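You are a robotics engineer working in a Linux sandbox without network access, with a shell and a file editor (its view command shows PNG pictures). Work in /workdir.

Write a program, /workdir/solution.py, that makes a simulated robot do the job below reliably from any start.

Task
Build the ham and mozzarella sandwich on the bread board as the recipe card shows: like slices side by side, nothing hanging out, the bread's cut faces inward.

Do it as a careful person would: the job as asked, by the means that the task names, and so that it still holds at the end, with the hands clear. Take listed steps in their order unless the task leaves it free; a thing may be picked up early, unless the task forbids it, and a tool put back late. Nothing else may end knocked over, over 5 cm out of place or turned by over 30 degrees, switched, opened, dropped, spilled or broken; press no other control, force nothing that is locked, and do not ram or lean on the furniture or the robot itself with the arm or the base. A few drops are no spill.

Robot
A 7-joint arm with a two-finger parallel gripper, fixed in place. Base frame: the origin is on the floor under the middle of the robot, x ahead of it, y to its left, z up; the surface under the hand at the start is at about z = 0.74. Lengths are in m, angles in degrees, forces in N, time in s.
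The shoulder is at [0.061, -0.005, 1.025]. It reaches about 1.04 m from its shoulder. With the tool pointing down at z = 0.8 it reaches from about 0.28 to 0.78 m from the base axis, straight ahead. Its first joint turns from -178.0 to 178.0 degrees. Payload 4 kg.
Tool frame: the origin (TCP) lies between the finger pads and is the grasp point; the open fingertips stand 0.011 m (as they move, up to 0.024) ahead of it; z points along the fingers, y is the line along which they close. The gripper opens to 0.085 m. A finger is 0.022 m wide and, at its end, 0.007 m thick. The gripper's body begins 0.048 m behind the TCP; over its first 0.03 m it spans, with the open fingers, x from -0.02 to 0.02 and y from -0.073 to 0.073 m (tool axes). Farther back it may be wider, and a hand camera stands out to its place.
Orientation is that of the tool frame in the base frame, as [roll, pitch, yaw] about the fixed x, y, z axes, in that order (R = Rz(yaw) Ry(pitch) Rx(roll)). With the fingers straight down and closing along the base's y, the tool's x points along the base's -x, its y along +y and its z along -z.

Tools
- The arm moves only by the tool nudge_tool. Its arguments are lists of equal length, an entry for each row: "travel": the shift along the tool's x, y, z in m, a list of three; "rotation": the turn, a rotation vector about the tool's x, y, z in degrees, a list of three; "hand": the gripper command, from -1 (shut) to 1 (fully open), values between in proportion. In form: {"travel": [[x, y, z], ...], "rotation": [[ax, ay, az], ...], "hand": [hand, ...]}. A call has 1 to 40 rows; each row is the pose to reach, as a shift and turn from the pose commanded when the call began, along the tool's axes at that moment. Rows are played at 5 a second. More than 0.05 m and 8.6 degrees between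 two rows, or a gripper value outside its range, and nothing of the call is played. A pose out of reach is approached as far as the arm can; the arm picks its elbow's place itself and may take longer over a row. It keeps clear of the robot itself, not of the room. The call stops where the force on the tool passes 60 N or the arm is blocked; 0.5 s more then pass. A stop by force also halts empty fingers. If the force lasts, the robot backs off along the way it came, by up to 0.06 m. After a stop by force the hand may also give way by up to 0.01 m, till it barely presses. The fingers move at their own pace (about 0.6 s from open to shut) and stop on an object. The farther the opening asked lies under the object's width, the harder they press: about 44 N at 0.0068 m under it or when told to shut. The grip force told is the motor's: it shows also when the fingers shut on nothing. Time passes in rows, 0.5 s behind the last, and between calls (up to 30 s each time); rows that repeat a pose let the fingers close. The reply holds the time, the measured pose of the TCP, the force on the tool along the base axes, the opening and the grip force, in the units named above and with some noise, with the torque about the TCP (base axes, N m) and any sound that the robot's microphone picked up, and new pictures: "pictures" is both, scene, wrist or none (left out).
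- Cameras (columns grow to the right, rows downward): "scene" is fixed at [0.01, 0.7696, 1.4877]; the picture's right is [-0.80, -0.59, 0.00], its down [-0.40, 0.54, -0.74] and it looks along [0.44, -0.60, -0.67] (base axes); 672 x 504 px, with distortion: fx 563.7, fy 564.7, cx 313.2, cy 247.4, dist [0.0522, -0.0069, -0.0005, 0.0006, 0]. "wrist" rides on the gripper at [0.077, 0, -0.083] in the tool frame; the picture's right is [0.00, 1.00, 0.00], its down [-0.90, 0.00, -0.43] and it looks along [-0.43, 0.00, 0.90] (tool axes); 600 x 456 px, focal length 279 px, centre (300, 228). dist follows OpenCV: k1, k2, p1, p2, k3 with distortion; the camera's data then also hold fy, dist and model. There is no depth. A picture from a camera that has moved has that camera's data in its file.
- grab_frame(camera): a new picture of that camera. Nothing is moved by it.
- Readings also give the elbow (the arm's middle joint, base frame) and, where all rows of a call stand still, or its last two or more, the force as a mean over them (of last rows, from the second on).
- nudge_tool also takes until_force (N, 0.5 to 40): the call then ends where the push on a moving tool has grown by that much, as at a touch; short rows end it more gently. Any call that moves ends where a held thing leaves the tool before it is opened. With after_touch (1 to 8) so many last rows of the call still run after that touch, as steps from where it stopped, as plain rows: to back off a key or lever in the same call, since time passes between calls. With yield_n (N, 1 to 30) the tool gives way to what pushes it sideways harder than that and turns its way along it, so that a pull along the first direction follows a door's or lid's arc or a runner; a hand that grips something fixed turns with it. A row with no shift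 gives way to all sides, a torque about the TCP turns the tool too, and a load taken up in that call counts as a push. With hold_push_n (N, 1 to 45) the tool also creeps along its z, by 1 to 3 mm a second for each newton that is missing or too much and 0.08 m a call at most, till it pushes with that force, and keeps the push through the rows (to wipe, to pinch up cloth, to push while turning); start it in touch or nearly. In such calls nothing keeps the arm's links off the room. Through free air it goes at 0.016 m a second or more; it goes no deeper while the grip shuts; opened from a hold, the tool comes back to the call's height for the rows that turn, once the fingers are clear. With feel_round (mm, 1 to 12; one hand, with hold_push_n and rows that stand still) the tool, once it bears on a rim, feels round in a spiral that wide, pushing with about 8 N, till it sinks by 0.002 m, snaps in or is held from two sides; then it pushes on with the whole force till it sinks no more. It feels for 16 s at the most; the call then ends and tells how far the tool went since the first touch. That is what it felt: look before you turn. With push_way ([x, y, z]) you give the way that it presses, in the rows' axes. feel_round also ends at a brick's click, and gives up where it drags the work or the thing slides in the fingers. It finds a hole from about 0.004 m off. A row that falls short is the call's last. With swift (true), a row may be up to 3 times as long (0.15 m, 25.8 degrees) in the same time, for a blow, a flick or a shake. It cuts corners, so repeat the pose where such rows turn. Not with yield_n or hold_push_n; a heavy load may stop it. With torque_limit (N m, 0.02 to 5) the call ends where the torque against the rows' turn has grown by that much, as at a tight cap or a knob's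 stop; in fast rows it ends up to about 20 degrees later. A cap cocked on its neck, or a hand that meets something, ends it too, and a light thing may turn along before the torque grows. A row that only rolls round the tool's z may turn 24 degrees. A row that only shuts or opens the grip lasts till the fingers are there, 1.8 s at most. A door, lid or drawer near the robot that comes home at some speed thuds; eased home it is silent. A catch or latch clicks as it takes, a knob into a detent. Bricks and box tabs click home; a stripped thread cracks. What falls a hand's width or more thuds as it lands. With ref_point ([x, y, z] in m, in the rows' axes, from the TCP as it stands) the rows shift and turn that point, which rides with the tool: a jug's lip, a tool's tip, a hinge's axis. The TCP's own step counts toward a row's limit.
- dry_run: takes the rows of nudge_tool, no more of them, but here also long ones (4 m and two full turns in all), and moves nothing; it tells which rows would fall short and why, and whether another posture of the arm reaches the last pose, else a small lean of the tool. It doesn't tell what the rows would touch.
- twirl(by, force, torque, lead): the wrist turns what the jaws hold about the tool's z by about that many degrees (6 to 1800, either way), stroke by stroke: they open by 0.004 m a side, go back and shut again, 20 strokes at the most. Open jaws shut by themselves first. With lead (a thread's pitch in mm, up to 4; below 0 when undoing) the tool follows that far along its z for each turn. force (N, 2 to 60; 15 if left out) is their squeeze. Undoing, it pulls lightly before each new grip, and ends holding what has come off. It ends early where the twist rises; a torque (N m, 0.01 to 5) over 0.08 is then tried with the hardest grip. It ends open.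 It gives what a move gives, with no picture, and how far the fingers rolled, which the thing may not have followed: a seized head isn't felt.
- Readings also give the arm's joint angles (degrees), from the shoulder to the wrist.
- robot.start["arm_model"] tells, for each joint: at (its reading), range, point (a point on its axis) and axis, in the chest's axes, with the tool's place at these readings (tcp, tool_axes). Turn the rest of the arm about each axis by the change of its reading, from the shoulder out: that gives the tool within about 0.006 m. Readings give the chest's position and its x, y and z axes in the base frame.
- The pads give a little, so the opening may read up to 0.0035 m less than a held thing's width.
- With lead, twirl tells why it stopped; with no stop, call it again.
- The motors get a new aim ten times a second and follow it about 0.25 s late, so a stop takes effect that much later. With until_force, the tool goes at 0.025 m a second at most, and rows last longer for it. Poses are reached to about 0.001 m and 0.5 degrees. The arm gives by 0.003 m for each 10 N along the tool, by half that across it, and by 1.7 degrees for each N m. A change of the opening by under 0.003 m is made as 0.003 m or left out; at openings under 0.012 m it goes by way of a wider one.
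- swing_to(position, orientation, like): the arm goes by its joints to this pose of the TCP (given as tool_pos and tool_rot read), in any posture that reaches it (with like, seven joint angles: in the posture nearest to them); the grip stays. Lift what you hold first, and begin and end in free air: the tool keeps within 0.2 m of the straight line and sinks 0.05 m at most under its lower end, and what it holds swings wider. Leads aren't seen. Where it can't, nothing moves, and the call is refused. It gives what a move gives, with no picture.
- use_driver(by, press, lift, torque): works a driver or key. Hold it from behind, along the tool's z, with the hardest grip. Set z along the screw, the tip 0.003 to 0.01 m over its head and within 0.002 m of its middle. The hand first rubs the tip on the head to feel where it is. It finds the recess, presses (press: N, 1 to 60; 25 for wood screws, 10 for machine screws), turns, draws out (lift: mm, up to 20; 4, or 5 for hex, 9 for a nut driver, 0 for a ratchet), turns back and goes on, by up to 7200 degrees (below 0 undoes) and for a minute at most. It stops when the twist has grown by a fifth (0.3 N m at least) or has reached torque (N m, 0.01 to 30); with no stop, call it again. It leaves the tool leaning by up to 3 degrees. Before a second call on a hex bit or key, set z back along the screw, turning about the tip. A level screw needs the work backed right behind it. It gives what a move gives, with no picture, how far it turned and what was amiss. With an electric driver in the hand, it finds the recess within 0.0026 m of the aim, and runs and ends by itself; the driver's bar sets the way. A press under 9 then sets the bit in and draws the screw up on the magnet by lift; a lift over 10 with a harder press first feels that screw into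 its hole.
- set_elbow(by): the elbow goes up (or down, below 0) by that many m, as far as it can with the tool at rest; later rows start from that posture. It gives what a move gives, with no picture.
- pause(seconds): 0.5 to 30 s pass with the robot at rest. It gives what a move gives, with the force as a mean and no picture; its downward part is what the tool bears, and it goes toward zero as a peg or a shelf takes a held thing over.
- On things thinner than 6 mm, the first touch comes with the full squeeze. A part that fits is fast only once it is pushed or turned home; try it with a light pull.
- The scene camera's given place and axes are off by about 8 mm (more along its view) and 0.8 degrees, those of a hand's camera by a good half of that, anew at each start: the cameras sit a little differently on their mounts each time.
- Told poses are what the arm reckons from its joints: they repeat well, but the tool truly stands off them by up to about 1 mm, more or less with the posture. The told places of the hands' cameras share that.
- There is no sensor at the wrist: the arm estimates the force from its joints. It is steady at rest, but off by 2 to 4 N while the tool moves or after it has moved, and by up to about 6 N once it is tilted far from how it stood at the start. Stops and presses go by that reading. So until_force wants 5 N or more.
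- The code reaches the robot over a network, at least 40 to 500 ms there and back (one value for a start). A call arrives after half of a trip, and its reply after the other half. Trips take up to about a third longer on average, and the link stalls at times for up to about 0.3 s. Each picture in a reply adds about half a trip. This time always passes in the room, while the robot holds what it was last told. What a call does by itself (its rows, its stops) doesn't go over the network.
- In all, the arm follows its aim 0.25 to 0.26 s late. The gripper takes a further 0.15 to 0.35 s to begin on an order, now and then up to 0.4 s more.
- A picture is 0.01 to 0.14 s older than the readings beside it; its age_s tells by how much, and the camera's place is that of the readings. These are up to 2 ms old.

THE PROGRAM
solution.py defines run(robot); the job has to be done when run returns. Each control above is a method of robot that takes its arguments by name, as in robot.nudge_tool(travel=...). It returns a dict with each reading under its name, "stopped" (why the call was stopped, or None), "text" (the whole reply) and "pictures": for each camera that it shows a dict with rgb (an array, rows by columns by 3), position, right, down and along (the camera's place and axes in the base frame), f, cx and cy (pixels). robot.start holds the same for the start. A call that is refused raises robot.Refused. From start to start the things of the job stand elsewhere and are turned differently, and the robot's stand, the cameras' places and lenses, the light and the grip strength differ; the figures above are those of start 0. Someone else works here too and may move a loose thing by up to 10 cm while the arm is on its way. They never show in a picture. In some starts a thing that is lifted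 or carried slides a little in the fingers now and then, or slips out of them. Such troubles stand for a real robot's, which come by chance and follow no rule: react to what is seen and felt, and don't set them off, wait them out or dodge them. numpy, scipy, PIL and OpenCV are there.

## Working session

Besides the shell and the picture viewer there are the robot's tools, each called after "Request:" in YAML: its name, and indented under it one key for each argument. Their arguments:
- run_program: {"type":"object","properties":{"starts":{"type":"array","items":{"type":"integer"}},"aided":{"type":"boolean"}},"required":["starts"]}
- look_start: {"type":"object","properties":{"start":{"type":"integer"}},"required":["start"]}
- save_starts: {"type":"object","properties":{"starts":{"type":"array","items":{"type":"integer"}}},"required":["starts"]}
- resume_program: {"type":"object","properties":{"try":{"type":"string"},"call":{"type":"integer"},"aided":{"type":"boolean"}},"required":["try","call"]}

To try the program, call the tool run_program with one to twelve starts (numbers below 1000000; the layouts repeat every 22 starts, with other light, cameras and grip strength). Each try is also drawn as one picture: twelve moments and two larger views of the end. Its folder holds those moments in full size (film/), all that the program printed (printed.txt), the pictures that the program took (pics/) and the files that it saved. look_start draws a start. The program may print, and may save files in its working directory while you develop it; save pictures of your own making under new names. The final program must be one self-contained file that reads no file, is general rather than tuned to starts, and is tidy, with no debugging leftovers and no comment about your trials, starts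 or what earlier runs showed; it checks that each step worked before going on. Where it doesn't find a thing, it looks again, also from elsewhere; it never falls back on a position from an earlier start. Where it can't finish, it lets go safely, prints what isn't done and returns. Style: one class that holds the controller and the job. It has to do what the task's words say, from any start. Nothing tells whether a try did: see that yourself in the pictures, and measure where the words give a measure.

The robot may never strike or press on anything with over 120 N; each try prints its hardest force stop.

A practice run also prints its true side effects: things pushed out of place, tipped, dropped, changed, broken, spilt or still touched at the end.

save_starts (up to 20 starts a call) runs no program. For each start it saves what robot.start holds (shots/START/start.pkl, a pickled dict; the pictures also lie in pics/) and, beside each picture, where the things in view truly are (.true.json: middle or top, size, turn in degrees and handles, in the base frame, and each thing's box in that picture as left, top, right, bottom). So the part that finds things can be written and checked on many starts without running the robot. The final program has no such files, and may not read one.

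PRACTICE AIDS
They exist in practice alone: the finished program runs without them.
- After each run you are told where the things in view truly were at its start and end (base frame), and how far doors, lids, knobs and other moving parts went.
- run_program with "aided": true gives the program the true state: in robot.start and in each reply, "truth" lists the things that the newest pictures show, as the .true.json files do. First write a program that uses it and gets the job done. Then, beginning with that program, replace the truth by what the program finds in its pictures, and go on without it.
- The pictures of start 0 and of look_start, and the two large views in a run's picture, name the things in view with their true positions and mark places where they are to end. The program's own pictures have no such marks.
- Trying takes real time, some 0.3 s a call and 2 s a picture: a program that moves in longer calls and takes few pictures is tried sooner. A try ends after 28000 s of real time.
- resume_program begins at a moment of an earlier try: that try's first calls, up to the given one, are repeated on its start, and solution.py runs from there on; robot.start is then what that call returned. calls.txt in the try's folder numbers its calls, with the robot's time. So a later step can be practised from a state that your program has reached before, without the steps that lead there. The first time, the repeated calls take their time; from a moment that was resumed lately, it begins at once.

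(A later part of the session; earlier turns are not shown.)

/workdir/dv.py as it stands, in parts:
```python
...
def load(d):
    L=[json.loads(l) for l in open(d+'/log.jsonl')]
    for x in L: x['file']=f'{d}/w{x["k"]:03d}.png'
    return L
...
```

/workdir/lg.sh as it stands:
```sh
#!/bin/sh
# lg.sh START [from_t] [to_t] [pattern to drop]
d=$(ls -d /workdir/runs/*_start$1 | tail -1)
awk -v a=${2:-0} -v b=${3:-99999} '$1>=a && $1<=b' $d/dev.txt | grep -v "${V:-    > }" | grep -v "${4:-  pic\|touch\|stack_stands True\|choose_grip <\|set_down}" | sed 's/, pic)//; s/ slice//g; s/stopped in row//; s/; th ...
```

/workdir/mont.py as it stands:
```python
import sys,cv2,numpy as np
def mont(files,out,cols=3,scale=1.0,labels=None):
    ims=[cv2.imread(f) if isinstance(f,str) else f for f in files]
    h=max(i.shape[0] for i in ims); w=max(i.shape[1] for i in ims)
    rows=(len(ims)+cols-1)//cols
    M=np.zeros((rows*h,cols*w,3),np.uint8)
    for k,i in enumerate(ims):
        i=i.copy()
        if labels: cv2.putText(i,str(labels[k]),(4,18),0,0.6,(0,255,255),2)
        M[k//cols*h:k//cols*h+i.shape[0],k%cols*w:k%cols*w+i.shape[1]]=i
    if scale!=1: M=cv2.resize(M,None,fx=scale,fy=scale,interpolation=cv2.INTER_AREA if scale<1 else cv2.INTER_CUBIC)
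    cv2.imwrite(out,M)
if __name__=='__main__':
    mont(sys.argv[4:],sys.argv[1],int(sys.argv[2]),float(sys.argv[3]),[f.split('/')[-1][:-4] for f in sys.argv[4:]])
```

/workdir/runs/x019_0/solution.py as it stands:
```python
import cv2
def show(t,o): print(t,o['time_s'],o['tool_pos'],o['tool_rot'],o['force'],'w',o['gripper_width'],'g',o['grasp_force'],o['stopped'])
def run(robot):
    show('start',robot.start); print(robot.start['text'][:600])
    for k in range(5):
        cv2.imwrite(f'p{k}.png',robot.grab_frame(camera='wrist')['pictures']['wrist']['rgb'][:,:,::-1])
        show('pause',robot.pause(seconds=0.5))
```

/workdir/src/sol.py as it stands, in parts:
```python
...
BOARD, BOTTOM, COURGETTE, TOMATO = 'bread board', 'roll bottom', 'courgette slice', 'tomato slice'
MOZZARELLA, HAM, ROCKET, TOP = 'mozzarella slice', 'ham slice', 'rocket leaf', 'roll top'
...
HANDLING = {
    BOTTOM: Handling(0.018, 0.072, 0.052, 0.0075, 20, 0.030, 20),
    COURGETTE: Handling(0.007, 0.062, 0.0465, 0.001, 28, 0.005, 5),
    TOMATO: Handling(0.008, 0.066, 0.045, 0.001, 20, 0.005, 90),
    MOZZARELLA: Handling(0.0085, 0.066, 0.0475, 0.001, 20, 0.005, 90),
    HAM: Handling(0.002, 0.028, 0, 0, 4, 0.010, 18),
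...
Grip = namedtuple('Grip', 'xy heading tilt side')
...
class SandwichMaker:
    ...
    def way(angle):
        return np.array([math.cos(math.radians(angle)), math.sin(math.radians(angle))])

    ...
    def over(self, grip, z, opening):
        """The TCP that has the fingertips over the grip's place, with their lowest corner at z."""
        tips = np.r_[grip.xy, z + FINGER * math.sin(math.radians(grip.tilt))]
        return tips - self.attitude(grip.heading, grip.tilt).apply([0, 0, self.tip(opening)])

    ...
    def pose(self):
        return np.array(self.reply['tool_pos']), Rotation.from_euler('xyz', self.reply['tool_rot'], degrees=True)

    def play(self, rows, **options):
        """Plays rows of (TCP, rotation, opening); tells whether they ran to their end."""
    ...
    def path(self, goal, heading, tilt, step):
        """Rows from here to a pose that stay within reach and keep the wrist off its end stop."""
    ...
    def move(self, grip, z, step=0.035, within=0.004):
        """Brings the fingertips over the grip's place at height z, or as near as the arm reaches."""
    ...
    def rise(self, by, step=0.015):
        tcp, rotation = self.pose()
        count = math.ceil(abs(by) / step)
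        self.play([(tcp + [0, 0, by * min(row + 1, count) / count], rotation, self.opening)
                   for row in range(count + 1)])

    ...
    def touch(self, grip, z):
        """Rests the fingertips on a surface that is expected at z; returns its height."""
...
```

View /workdir/runs/020_start2/film.png

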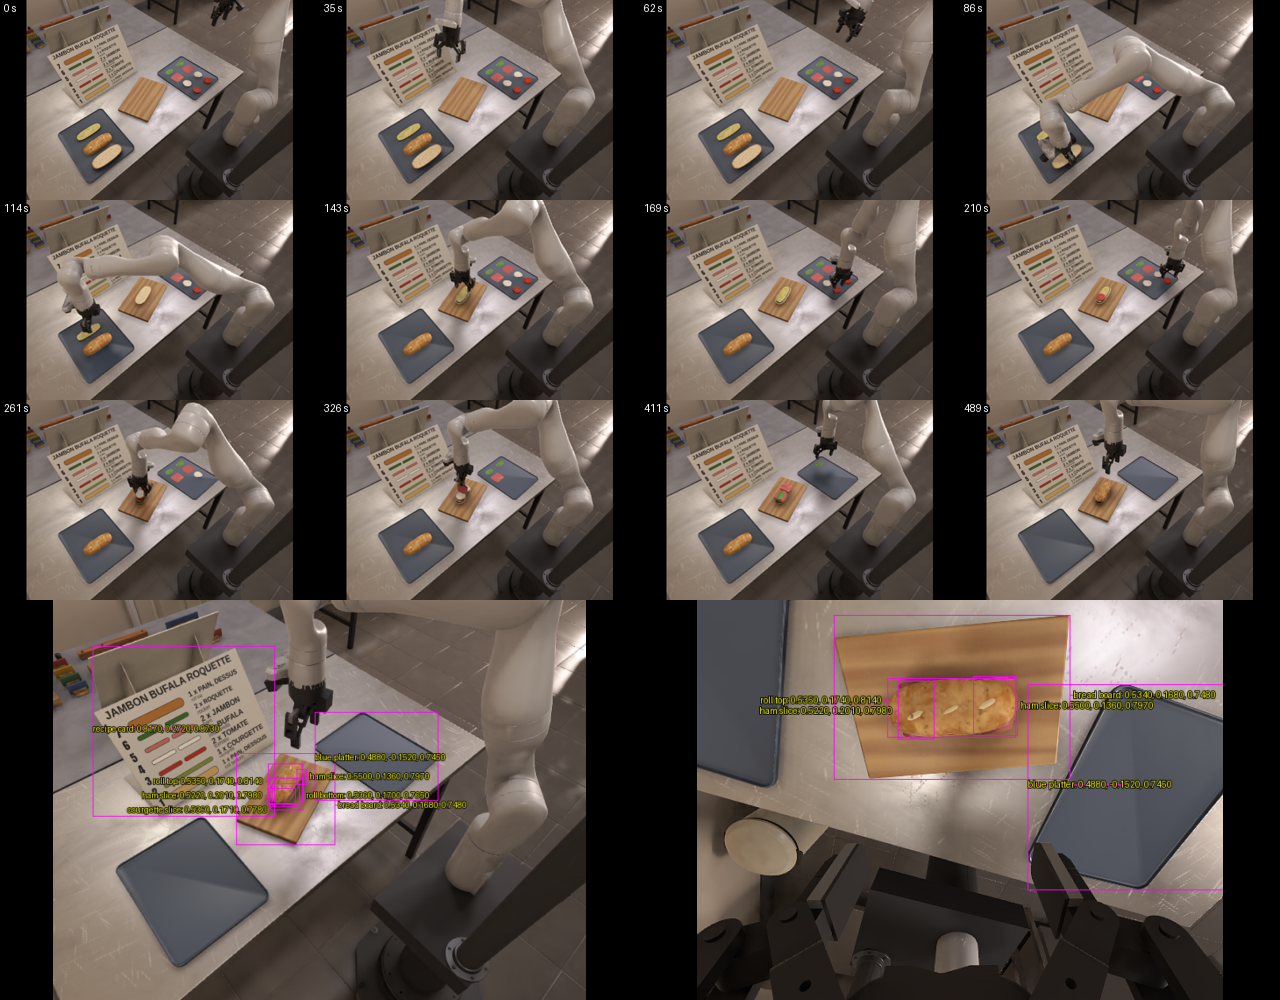

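```bash
cd /workdir
cat > exp/d1.py <<'E'


def run(robot):
    s=SandwichMaker(robot); s.opening=0.062; k=[0]
    def truth(name,xy,tag,z=.744):
        o=robot.grab_frame(camera='wrist'); cv2.imwrite('r%02d.png'%k[0],o['pictures']['wrist']['rgb'][:,:,::-1]); k[0]+=1
        t=min((t for t in o['truth'] if t['name']==name),key=lambda t:np.hypot(*(t['centre'][:2]-xy)))
        q=np.array(t['own_corners']); pl=[u['centre'] for u in o['truth'] if 'platter' in u['name'] and u['centre'][1]<.2]
        print(' ',tag,np.round((t['centre']-np.r_[xy,z])*1000),'corners z',np.round((q[:,2]-z)*1000),t.get('lies_open'),'platter',pl)
        return np.array(t['centre'][:2])
    def drag(name,xy,d,tilt,mode,base=.7441,shift=0):
        g=Grip(np.array(xy)+shift*np.array(d)/np.linalg.norm(d),10,tilt,0); s.opening=.012
        s.move(g,.78); z=s.touch(g,base+.002); print(name,mode,'tilt',tilt,'z %.4f'%z,end='')
        e=g._replace(xy=g.xy+d)
        if mode=='fixed':
            s.move(e,z-.0005,step=.006)
        else:
            rows=s.path(s.over(e,z,s.opening),10,tilt,.003)
            s.play(rows,hold_push_n=mode); print(' F',s.reply['force'],'dz %.4f'%(s.pose()[0][2]-rows[-1][0][2]),s.reply['stopped'],end='')
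        s.rise(.04); return truth(name,np.array(xy)+d,'after')
    s.rise(.1); s.move(Grip(np.array([.68,-.1]),10,0,0),.85)
    a=drag(ROCKET,(.704,-.145),np.array([0,.03]),0,'fixed')
    a=drag(ROCKET,a,np.array([.0,-.03]),20,'fixed')
    a=drag(ROCKET,a,np.array([.0,.03]),0,4)
    h=drag(HAM,(.635,-.157),np.array([.0,.02]),0,'fixed',shift=.01)
    h=drag(HAM,h,np.array([.0,-.02]),20,'fixed',shift=.01)
    s.rise(.05)
E
cat src/sol.py exp/d1.py > solution.py; python3 - <<'E'
import json,glob,collections,numpy as np
C=collections.Counter(); R=collections.defaultdict(list)
for s in range(22):
    for f in glob.glob(f'/workdir/shots/{s}/**/*scene*.true.json',recursive=True):
        T=json.load(open(f)); T=T['things'] if isinstance(T,dict) else T
        for t in T:
            C[(t['name'],str(t.get('size')) if 'platter' in t['name'] else '')]+=1
            R[t['name']].append(round(float(np.hypot(t['centre'][0]-.06,t['centre'][1])),3))
print(C)
for n in R: print(n,sorted(R[n])[:2],sorted(R[n])[-8:])
E
```

```text
Counter({('tomato slice', ''): 44, ('mozzarella slice', ''): 44, ('ham slice', ''): 44, ('rocket leaf', ''): 44, ('roll bottom', ''): 22, ('courgette slice', ''): 22, ('roll top', ''): 22, ('bread board', ''): 22, ('blue platter', '[0.25, 0.31, 0.01]'): 16, ('recipe card', ''): 2})
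roll bottom [0.578, 0.581] [0.685, 0.701, 0.707, 0.718, 0.721, 0.722, 0.727, 0.733]
courgette slice [0.684, 0.692] [0.807, 0.809, 0.82, 0.825, 0.828, 0.828, 0.846, 0.848]
tomato slice [0.329, 0.346] [0.486, 0.491, 0.497, 0.517, 0.52, 0.523, 0.553, 0.56]
mozzarella slice [0.397, 0.418] [0.557, 0.563, 0.567, 0.584, 0.59, 0.593, 0.62, 0.627]
ham slice [0.471, 0.495] [0.635, 0.64, 0.642, 0.658, 0.667, 0.669, 0.693, 0.699]
rocket leaf [0.539, 0.565] [0.705, 0.709, 0.711, 0.725, 0.736, 0.738, 0.76, 0.765]
roll top [0.627, 0.632] [0.742, 0.762, 0.763, 0.765, 0.77, 0.77, 0.782, 0.786]
bread board [0.469, 0.478] [0.562, 0.574, 0.6, 0.623, 0.629, 0.636, 0.644, 0.666]
blue platter [0.453, 0.465] [0.52, 0.528, 0.541, 0.549, 0.56, 0.579, 0.596, 0.721]
recipe card [0.771, 0.792] [0.771, 0.792]
```

Request:
resume_program:
  try: "020_start7"
  call: 68
  aided: true

```text
start 7: the program ran to its end; ended at 214 s after 43 calls; force stops 0; side effects: none; picture: runs/028_start7/film.png
truly, at the start (base frame, m): roll bottom middle [0.491, 0.578, 0.753], turned -101.0 degrees; courgette slice middle [0.658, 0.545, 0.747], turned -101.0 degrees; tomato slice middle [0.469, -0.076, 0.748], turned -30.0 degrees; tomato slice middle [0.487, -0.182, 0.748], turned 20.0 degrees; mozzarella slice middle [0.54, -0.063, 0.749]; mozzarella slice middle [0.559, -0.17, 0.749]; ham slice middle [0.617, -0.05, 0.745], its own corners [[0.584, -0.024, 0.745], [0.595, -0.086, 0.745], [0.65, -0.078, 0.745], [0.639, -0.014, 0.745]], 100% lying open; ham slice middle [0.635, -0.157, 0.745], its own corners [[0.602, -0.129, 0.745], [0.614, -0.193, 0.745], [0.667, -0.184, 0.745], [0.657, -0.12, 0.745]], 100% lying open; rocket leaf middle [0.686, -0.039, 0.745], its own corners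 [[0.669, -0.017, 0.745], [0.677, -0.065, 0.745], [0.703, -0.061, 0.745], [0.695, -0.012, 0.745]], 100% lying open; rocket leaf middle [0.704, -0.145, 0.745], its own corners [[0.687, -0.123, 0.746], [0.696, -0.171, 0.746], [0.721, -0.167, 0.746], [0.713, -0.118, 0.746]], 100% lying open; roll top middle [0.575, 0.561, 0.756], turned -101.0 degrees; bread board middle [0.583, 0.237, 0.748], turned -95.0 degrees; blue platter middle [0.59, -0.11, 0.745], turned -80.0 degrees
truly, at the end (base frame, m): roll bottom middle [0.584, 0.237, 0.765], turned -94.0 degrees; courgette slice middle [0.658, 0.545, 0.747], turned -101.0 degrees; tomato slice middle [0.469, -0.076, 0.748], turned -30.0 degrees; tomato slice middle [0.487, -0.182, 0.748], turned 20.0 degrees; mozzarella slice middle [0.54, -0.063, 0.749]; mozzarella slice middle [0.559, -0.17, 0.749]; ham slice middle [0.617, -0.05, 0.745], its own corners [[0.584, -0.024, 0.745], [0.595, -0.086, 0.745], [0.65, -0.078, 0.745], [0.639, -0.014, 0.745]], 100% lying open; ham slice middle [0.633, -0.157, 0.745], its own corners [[0.601, -0.129, 0.745], [0.611, -0.193, 0.745], [0.665, -0.184, 0.745], [0.656, -0.12, 0.745]], 100% lying open; rocket leaf middle [0.686, -0.039, 0.745], its own corners [[0.669, -0.017, 0.745], [0.677, -0.065, 0.745], [0.703, -0.061, 0.745], [0.695, -0.012, 0.745]], 100% lying open; rocket leaf middle [0.703, -0.114, 0.745], its own corners [[0.686, -0.091, 0.746], [0.695, -0.14, 0.746], [0.72, -0.136, 0.746], [0.712, -0.087, 0.746]], 100% lying open; roll top middle [0.575, 0.561, 0.756], turned -101.0 degrees; bread board middle [0.583, 0.237, 0.748], turned -95.0 degrees; blue platter middle [0.59, -0.11, 0.745], turned -80.0 degrees; recipe card middle [0.921, 0.146, 0.873], turned -101.0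 degrees
rocket leaf fixed tilt 0 z 0.7456  after [-1. -0.  1.] corners z [2. 2. 2. 2.] 1.0 platter [[0.59, -0.11, 0.745]]
rocket leaf fixed tilt 20 z 0.7454  after [0. 1. 1.] corners z [2. 2. 2. 2.] 1.0 platter [[0.59, -0.11, 0.745]]
rocket leaf 4 tilt 0 z 0.7458 F [-1.1, -1.6, 4.2] dz 0.0000 None  after [ 0. -0.  1.] corners z [2. 2. 2. 2.] 1.0 platter [[0.59, -0.11, 0.745]]
ham slice fixed tilt 0 z 0.7461  after [-1.  0.  1.] corners z [1. 1. 1. 1.] 1.0 platter [[0.59, -0.11, 0.745]]
ham slice fixed tilt 20 z 0.7457  after [-1.  0.  1.] corners z [1. 1. 1. 1.] 1.0 platter [[0.59, -0.11, 0.745]]
```

```bash
cd /workdir
cat > exp/d2.py <<'E'


def run(robot):
    s=SandwichMaker(robot); s.opening=0.062; k=[0]
    def truth(name,xy,tag,z=.744):
        o=robot.grab_frame(camera='wrist'); cv2.imwrite('r%02d.png'%k[0],o['pictures']['wrist']['rgb'][:,:,::-1]); k[0]+=1
        t=min((t for t in o['truth'] if t['name']==name),key=lambda t:np.hypot(*(t['centre'][:2]-xy)))
        pl=[u['centre'] for u in o['truth'] if 'platter' in u['name'] and np.hypot(*(u['centre'][:2]-xy))<.25]
        print(' ',tag,np.round((t['centre']-np.r_[xy,z])*1000),t.get('yaw'),t.get('tilt'),'platter',pl)
        return np.array(t['centre'][:2])
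    def drag(name,xy,d,h,tilt,press,shift=0,base=.7441):
        d=np.array(d); g=Grip(np.array(xy)+shift*d/np.linalg.norm(d)+0.011*math.cos(math.radians(tilt))*s.way(h)*(tilt>0),h,tilt,0); s.opening=.016
        top=base+HANDLING[name].height
        s.move(g,.785); s.move(g,top+.003,within=.0007); f0=s.reply['force'][2]; s.move(g,top-press,step=.002); print(name,'tilt',tilt,'press',press,'F',f0,s.reply['force'][2],'dz %.4f'%(s.pose()[0][2]-s.over(g,top-press,s.opening)[2]),end='')
        s.move(g._replace(xy=g.xy+d),top-press,step=.006); print(' F',s.reply['force'],end='')
        s.rise(.04); return truth(name,np.array(xy)+d,'after')
    s.rise(.06)
    a=drag(COURGETTE,(.658,.545),(-.003,-.025),45,24,.0012,.03)
    a=drag(COURGETTE,a,(.003,.02),45,30,.0006,0)
    a=drag(COURGETTE,a,(-.004,-.03),79,30,.002,.035)
    a=drag(TOP,(.575,.561),(-.03,-.02),45,16,.003,0)
    a=drag(TOP,a,(-.02,-.02),45,16,.005,0.01)
    s.rise(.1); s.move(Grip(np.array([.55,0]),10,0,0),.85)
    a=drag(TOMATO,(.469,-.076),(0,-.02),10,0,.002,0)
    a=drag(MOZZARELLA,(.54,-.063),(0,-.02),10,0,.002,0)
    s.rise(.05)
E
cat src/sol.py exp/d2.py > solution.py
```

```text
(no output)
```

Request:
resume_program:
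  try: "020_start7"
  call: 68
  aided: true

```text
start 7: the program ran to its end; ended at 224 s after 50 calls; force stops 0; side effects: none; picture: runs/029_start7/film.png
truly, at the start (base frame, m): roll bottom middle [0.491, 0.578, 0.753], turned -101.0 degrees; courgette slice middle [0.658, 0.545, 0.747], turned -101.0 degrees; tomato slice middle [0.469, -0.076, 0.748], turned -30.0 degrees; tomato slice middle [0.487, -0.182, 0.748], turned 20.0 degrees; mozzarella slice middle [0.54, -0.063, 0.749]; mozzarella slice middle [0.559, -0.17, 0.749]; ham slice middle [0.617, -0.05, 0.745], its own corners [[0.584, -0.024, 0.745], [0.595, -0.086, 0.745], [0.65, -0.078, 0.745], [0.639, -0.014, 0.745]], 100% lying open; ham slice middle [0.635, -0.157, 0.745], its own corners [[0.602, -0.129, 0.745], [0.614, -0.193, 0.745], [0.667, -0.184, 0.745], [0.657, -0.12, 0.745]], 100% lying open; rocket leaf middle [0.686, -0.039, 0.745], its own corners [[0.669, -0.017, 0.745], [0.677, -0.065, 0.745], [0.703, -0.061, 0.745], [0.695, -0.012, 0.745]], 100% lying open; rocket leaf middle [0.704, -0.145, 0.745], its own corners [[0.687, -0.123, 0.746], [0.696, -0.171, 0.746], [0.721, -0.167, 0.746], [0.713, -0.118, 0.746]], 100% lying open; roll top middle [0.575, 0.561, 0.756], turned -101.0 degrees; bread board middle [0.583, 0.237, 0.748], turned -95.0 degrees; blue platter middle [0.59, -0.11, 0.745], turned -80.0 degrees
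truly, at the end (base frame, m): roll bottom middle [0.584, 0.237, 0.765], turned -94.0 degrees; courgette slice middle [0.654, 0.501, 0.747], turned -102.0 degrees; tomato slice middle [0.469, -0.085, 0.748], turned -30.0 degrees; tomato slice middle [0.487, -0.182, 0.748], turned 20.0 degrees; mozzarella slice middle [0.54, -0.083, 0.749]; mozzarella slice middle [0.559, -0.17, 0.749]; ham slice middle [0.617, -0.051, 0.745], its own corners [[0.584, -0.024, 0.745], [0.595, -0.087, 0.745], [0.65, -0.078, 0.745], [0.639, -0.014, 0.745]], 100% lying open; ham slice middle [0.635, -0.157, 0.745], its own corners [[0.602, -0.13, 0.745], [0.614, -0.193, 0.745], [0.667, -0.184, 0.745], [0.657, -0.12, 0.745]], 100% lying open; rocket leaf middle [0.686, -0.039, 0.745], its own corners [[0.669, -0.017, 0.745], [0.677, -0.065, 0.745], [0.703, -0.061, 0.745], [0.695, -0.012, 0.745]], 100% lying open; rocket leaf middle [0.704, -0.145, 0.745], its own corners [[0.687, -0.123, 0.746], [0.696, -0.171, 0.746], [0.721, -0.167, 0.746], [0.713, -0.118, 0.746]], 100% lying open; roll top middle [0.524, 0.522, 0.756], turned -101.0 degrees; bread board middle [0.583, 0.237, 0.748], turned -95.0 degrees; blue platter middle [0.59, -0.11, 0.745], turned -80.0 degrees; recipe card middle [0.921, 0.146, 0.873], turned -101.0 degrees
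courgette slice tilt 24 press 0.0012 F 0.2 1.6 dz 0.0010 F [0.5, -0.1, 2.6]  after [ 0. -1.  3.] -101.0 0 platter [[0.594, 0.557, 0.745]]
courgette slice tilt 30 press 0.0006 F -1.2 1.3 dz 0.0006 F [-0.6, -1.7, 3.2]  after [-1. -9.  3.] -101.0 0 platter [[0.594, 0.557, 0.745]]
courgette slice tilt 30 press 0.002 F -0.3 2.9 dz 0.0019 F [-0.9, -2.4, 5.9]  after [1. 1. 3.] -102.0 0 platter [[0.594, 0.557, 0.745]]
roll top tilt 16 press 0.003 F -0.4 1.1 dz 0.0012 F [-0.1, -1.7, 3.2]  after [ 0.  1. 12.] -102.0 0 platter [[0.594, 0.557, 0.745]]
roll top tilt 16 press 0.005 F 0.3 3.2 dz 0.0018 F [1.3, 0.5, 6.0]  after [-1.  0. 12.] -101.0 0 platter [[0.594, 0.557, 0.745]]
tomato slice tilt 0 press 0.002 F 1.2 3.5 dz 0.0010 F [-0.5, 1.1, 5.0]  after [ 0. 11.  4.] -30.0 0 platter [[0.59, -0.11, 0.745]]
mozzarella slice tilt 0 press 0.002 F 1.5 3.8 dz 0.0024 F [-0.8, -0.3, 7.1]  after [0. 0. 5.] None None platter [[0.59, -0.11, 0.745]]
```

```bash
cd /workdir
./lg.sh 4 100 240 "touch\|choose_grip <\|set_down\|close_on\|lower_around (" | cut -c1-150 | head -50; python3 - <<'E'
import json
prev=None
for l in open('runs/020_start4/log.jsonl'):
    d=json.loads(l)
    v=[(t['name'],t['centre'][:2],t['yaw']) for t in d['truth'] if t['name'] in('bread board','roll bottom')]
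    if v!=prev and len(v)==2 and d['t']<260: print(round(d['t']),v); prev=v
E
```

```text
 109.3 pic 19 view<locate<advance roll bottom
 109.3 locate (<roll bottom [.6592 .2141] yaw 32 base .7563 fit 1.00 | true-[.4 .9] yaw -0 z .765 tilt 0> w .0853 g .1 F -1.8
 109.3 ACCEPT <roll bottom [.6592 .2141] yaw 32 base .7563 fit 1.00 | true-[.4 .9] yaw -0 z .765 tilt 0> SEAT true-[.3 1.4] yaw -0 z .765 tilt 0
 112.5 pic 20 view<locate<advance courgette
 112.5 locate (<courgette [.6949 .5312] yaw 89 base .7443 fit 1.00 | true-[.8 .9] yaw -0 z .747 tilt 0> w .0853 g .1 F -.2
 112.5 choose_grip None w .0853 g .1 F -.2
 112.5 slide_nearer > (<courgette [.6949 .5312] yaw 89 base .7443 fit 1.00 | true-[.8 .9] yaw -0 z .747 tilt 0>
 115.4 pic 21 lower_around<slide_nearer<advance courgette
 136.4 pic 22 view<locate<advance courgette
 136.4 locate (<courgette [.6896 .5168] yaw 69 base .7443 fit 1.00 | true-[0. .6] yaw 0 z .747 tilt 0> w .0853 g .1 F -.4
 138.6 pic 23 lower_around<advance<run courgette
 148.5 pic 24 carry<advance<run courgette
 148.5 in_hand 0 w .0467 g 1.9 z .7783 true-[-0. .1] yaw -1 z .780 tilt 1
 153.9 pic 25 carry<advance<run courgette
 153.9 in_hand 0 w .0467 g 2.2 z .7933 true-[-.6 .7] yaw -0 z .796 tilt 0
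 153.9 stack_stands False w .0467 g 2.2 F -1.5
 153.9 give_back > ()
 165.9 review > ()
 169.1 pic 26 view<locate<find_board courgette
 169.1 locate (<bread board [.6594 .2138] yaw 32 base .7403 fit 1.00 | true-[-.2 .4] yaw -0 z .748 tilt 0> w .0853 g .0 F -.9
 171.3 pic 27 view<review<carry courgette
 171.3 stack_stands True w .0853 g .1 F -.4
 174.4 pic 28 view<locate<advance courgette
 174.4 locate (<courgette [.6897 .516 ] yaw 69 base .7443 fit 1.00 | true-[-.3 .6] yaw 0 z .747 tilt 0> w .0853 g .1 F .2
 176.6 pic 29 lower_around<advance<run courgette
 189.1 pic 30 carry<advance<run courgette
 189.1 in_hand 0 w .0467 g 1.8 z .7783 true-[-1.2 .1] yaw 0 z .780 tilt 0
 194.2 pic 31 carry<advance<run courgette
 194.2 in_hand 0 w .0467 g 1.7 z .7933 true-[-1.4 .2] yaw -0 z .795 tilt 0
 194.2 stack_stands False w .0467 g 1.7 F .3
 194.2 give_back > ()
 207.2 review > ()
 210.3 pic 32 view<locate<find_board courgette
 210.3 locate (<bread board [.6595 .214 ] yaw 32 base .7403 fit 1.00 | true-[-.4 .2] yaw -0 z .748 tilt 0> w .0853 g .0 F -.2
 212.5 pic 33 view<review<carry courgette
 212.5 stack_stands True w .0853 g .2 F .1
 215.6 pic 34 view<locate<advance courgette
 215.6 locate (<courgette [.6888 .5149] yaw 69 base .7443 fit 1.00 | true-[-.2 .8] yaw -0 z .747 tilt 0> w .0853 g .1 F .3
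 218.0 pic 35 lower_around<advance<run courgette
 231.3 pic 36 carry<advance<run courgette
 231.3 in_hand 0 w .0467 g 1.4 z .7783 true-[-.3 .5] yaw 1 z .780 tilt 0
 236.4 pic 37 carry<advance<run courgette
 236.4 in_hand 0 w .0467 g 1.7 z .7933 true-[-.4 .6] yaw -0 z .795 tilt 0
 236.4 stack_stands True w .0467 g 1.7 F -1.6
16 [('roll bottom', [0.524, 0.534], -91.0), ('bread board', [0.659, 0.214], 32.0)]
94 [('roll bottom', [0.524, 0.533], -91.0), ('bread board', [0.659, 0.214], 32.0)]
100 [('roll bottom', [0.591, 0.265], -148.0), ('bread board', [0.659, 0.214], 32.0)]
109 [('roll bottom', [0.659, 0.215], -148.0), ('bread board', [0.659, 0.214], 32.0)]
```

```bash
cd /workdir && python3 - <<'E'
import json,cv2,glob
from mont import mont
for r in ('018_start4','020_start4','017_start2','020_start2'):
    prev={}
    for l in open(f'runs/{r}/log.jsonl'):
        d=json.loads(l)
        for t in d['truth']:
            if t['name'] in('bread board','roll top'):
                p=prev.get(t['name'])
                if p and max(abs(p[1][0]-t['centre'][0]),abs(p[1][1]-t['centre'][1]))>.01 and t['centre'][2]<.76: print(r,t['name'],p,'->',round(d['t']),d['tag'][:30],t['centre'],t['yaw'])
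                prev[t['name']]=(round(d['t']),t['centre'],t['yaw'])
ks=[25,27,37]
mont([cv2.imread(f'runs/020_start4/w{k:03d}.png') for k in ks],'my/a.png',3,1,list(map(str,ks)))
E
```

```text
018_start4 bread board (60, [0.659, 0.214, 0.748], 32.0) -> 73 view<calibrate<prepare roll bo [0.591, 0.213, 0.748] 32.0
020_start4 roll top (620, [0.609, 0.533, 0.756], -91.0) -> 643 view<locate<advance roll top [0.556, 0.518, 0.756] -91.0
017_start2 roll top (337, [0.46, 0.517, 0.756], -91.0) -> 346 x roll top [0.465, 0.486, 0.753] -94.0
020_start2 roll top (446, [0.46, 0.517, 0.756], -91.0) -> 449 lower_around<advance<run roll  [0.422, 0.555, 0.756] -91.0
```

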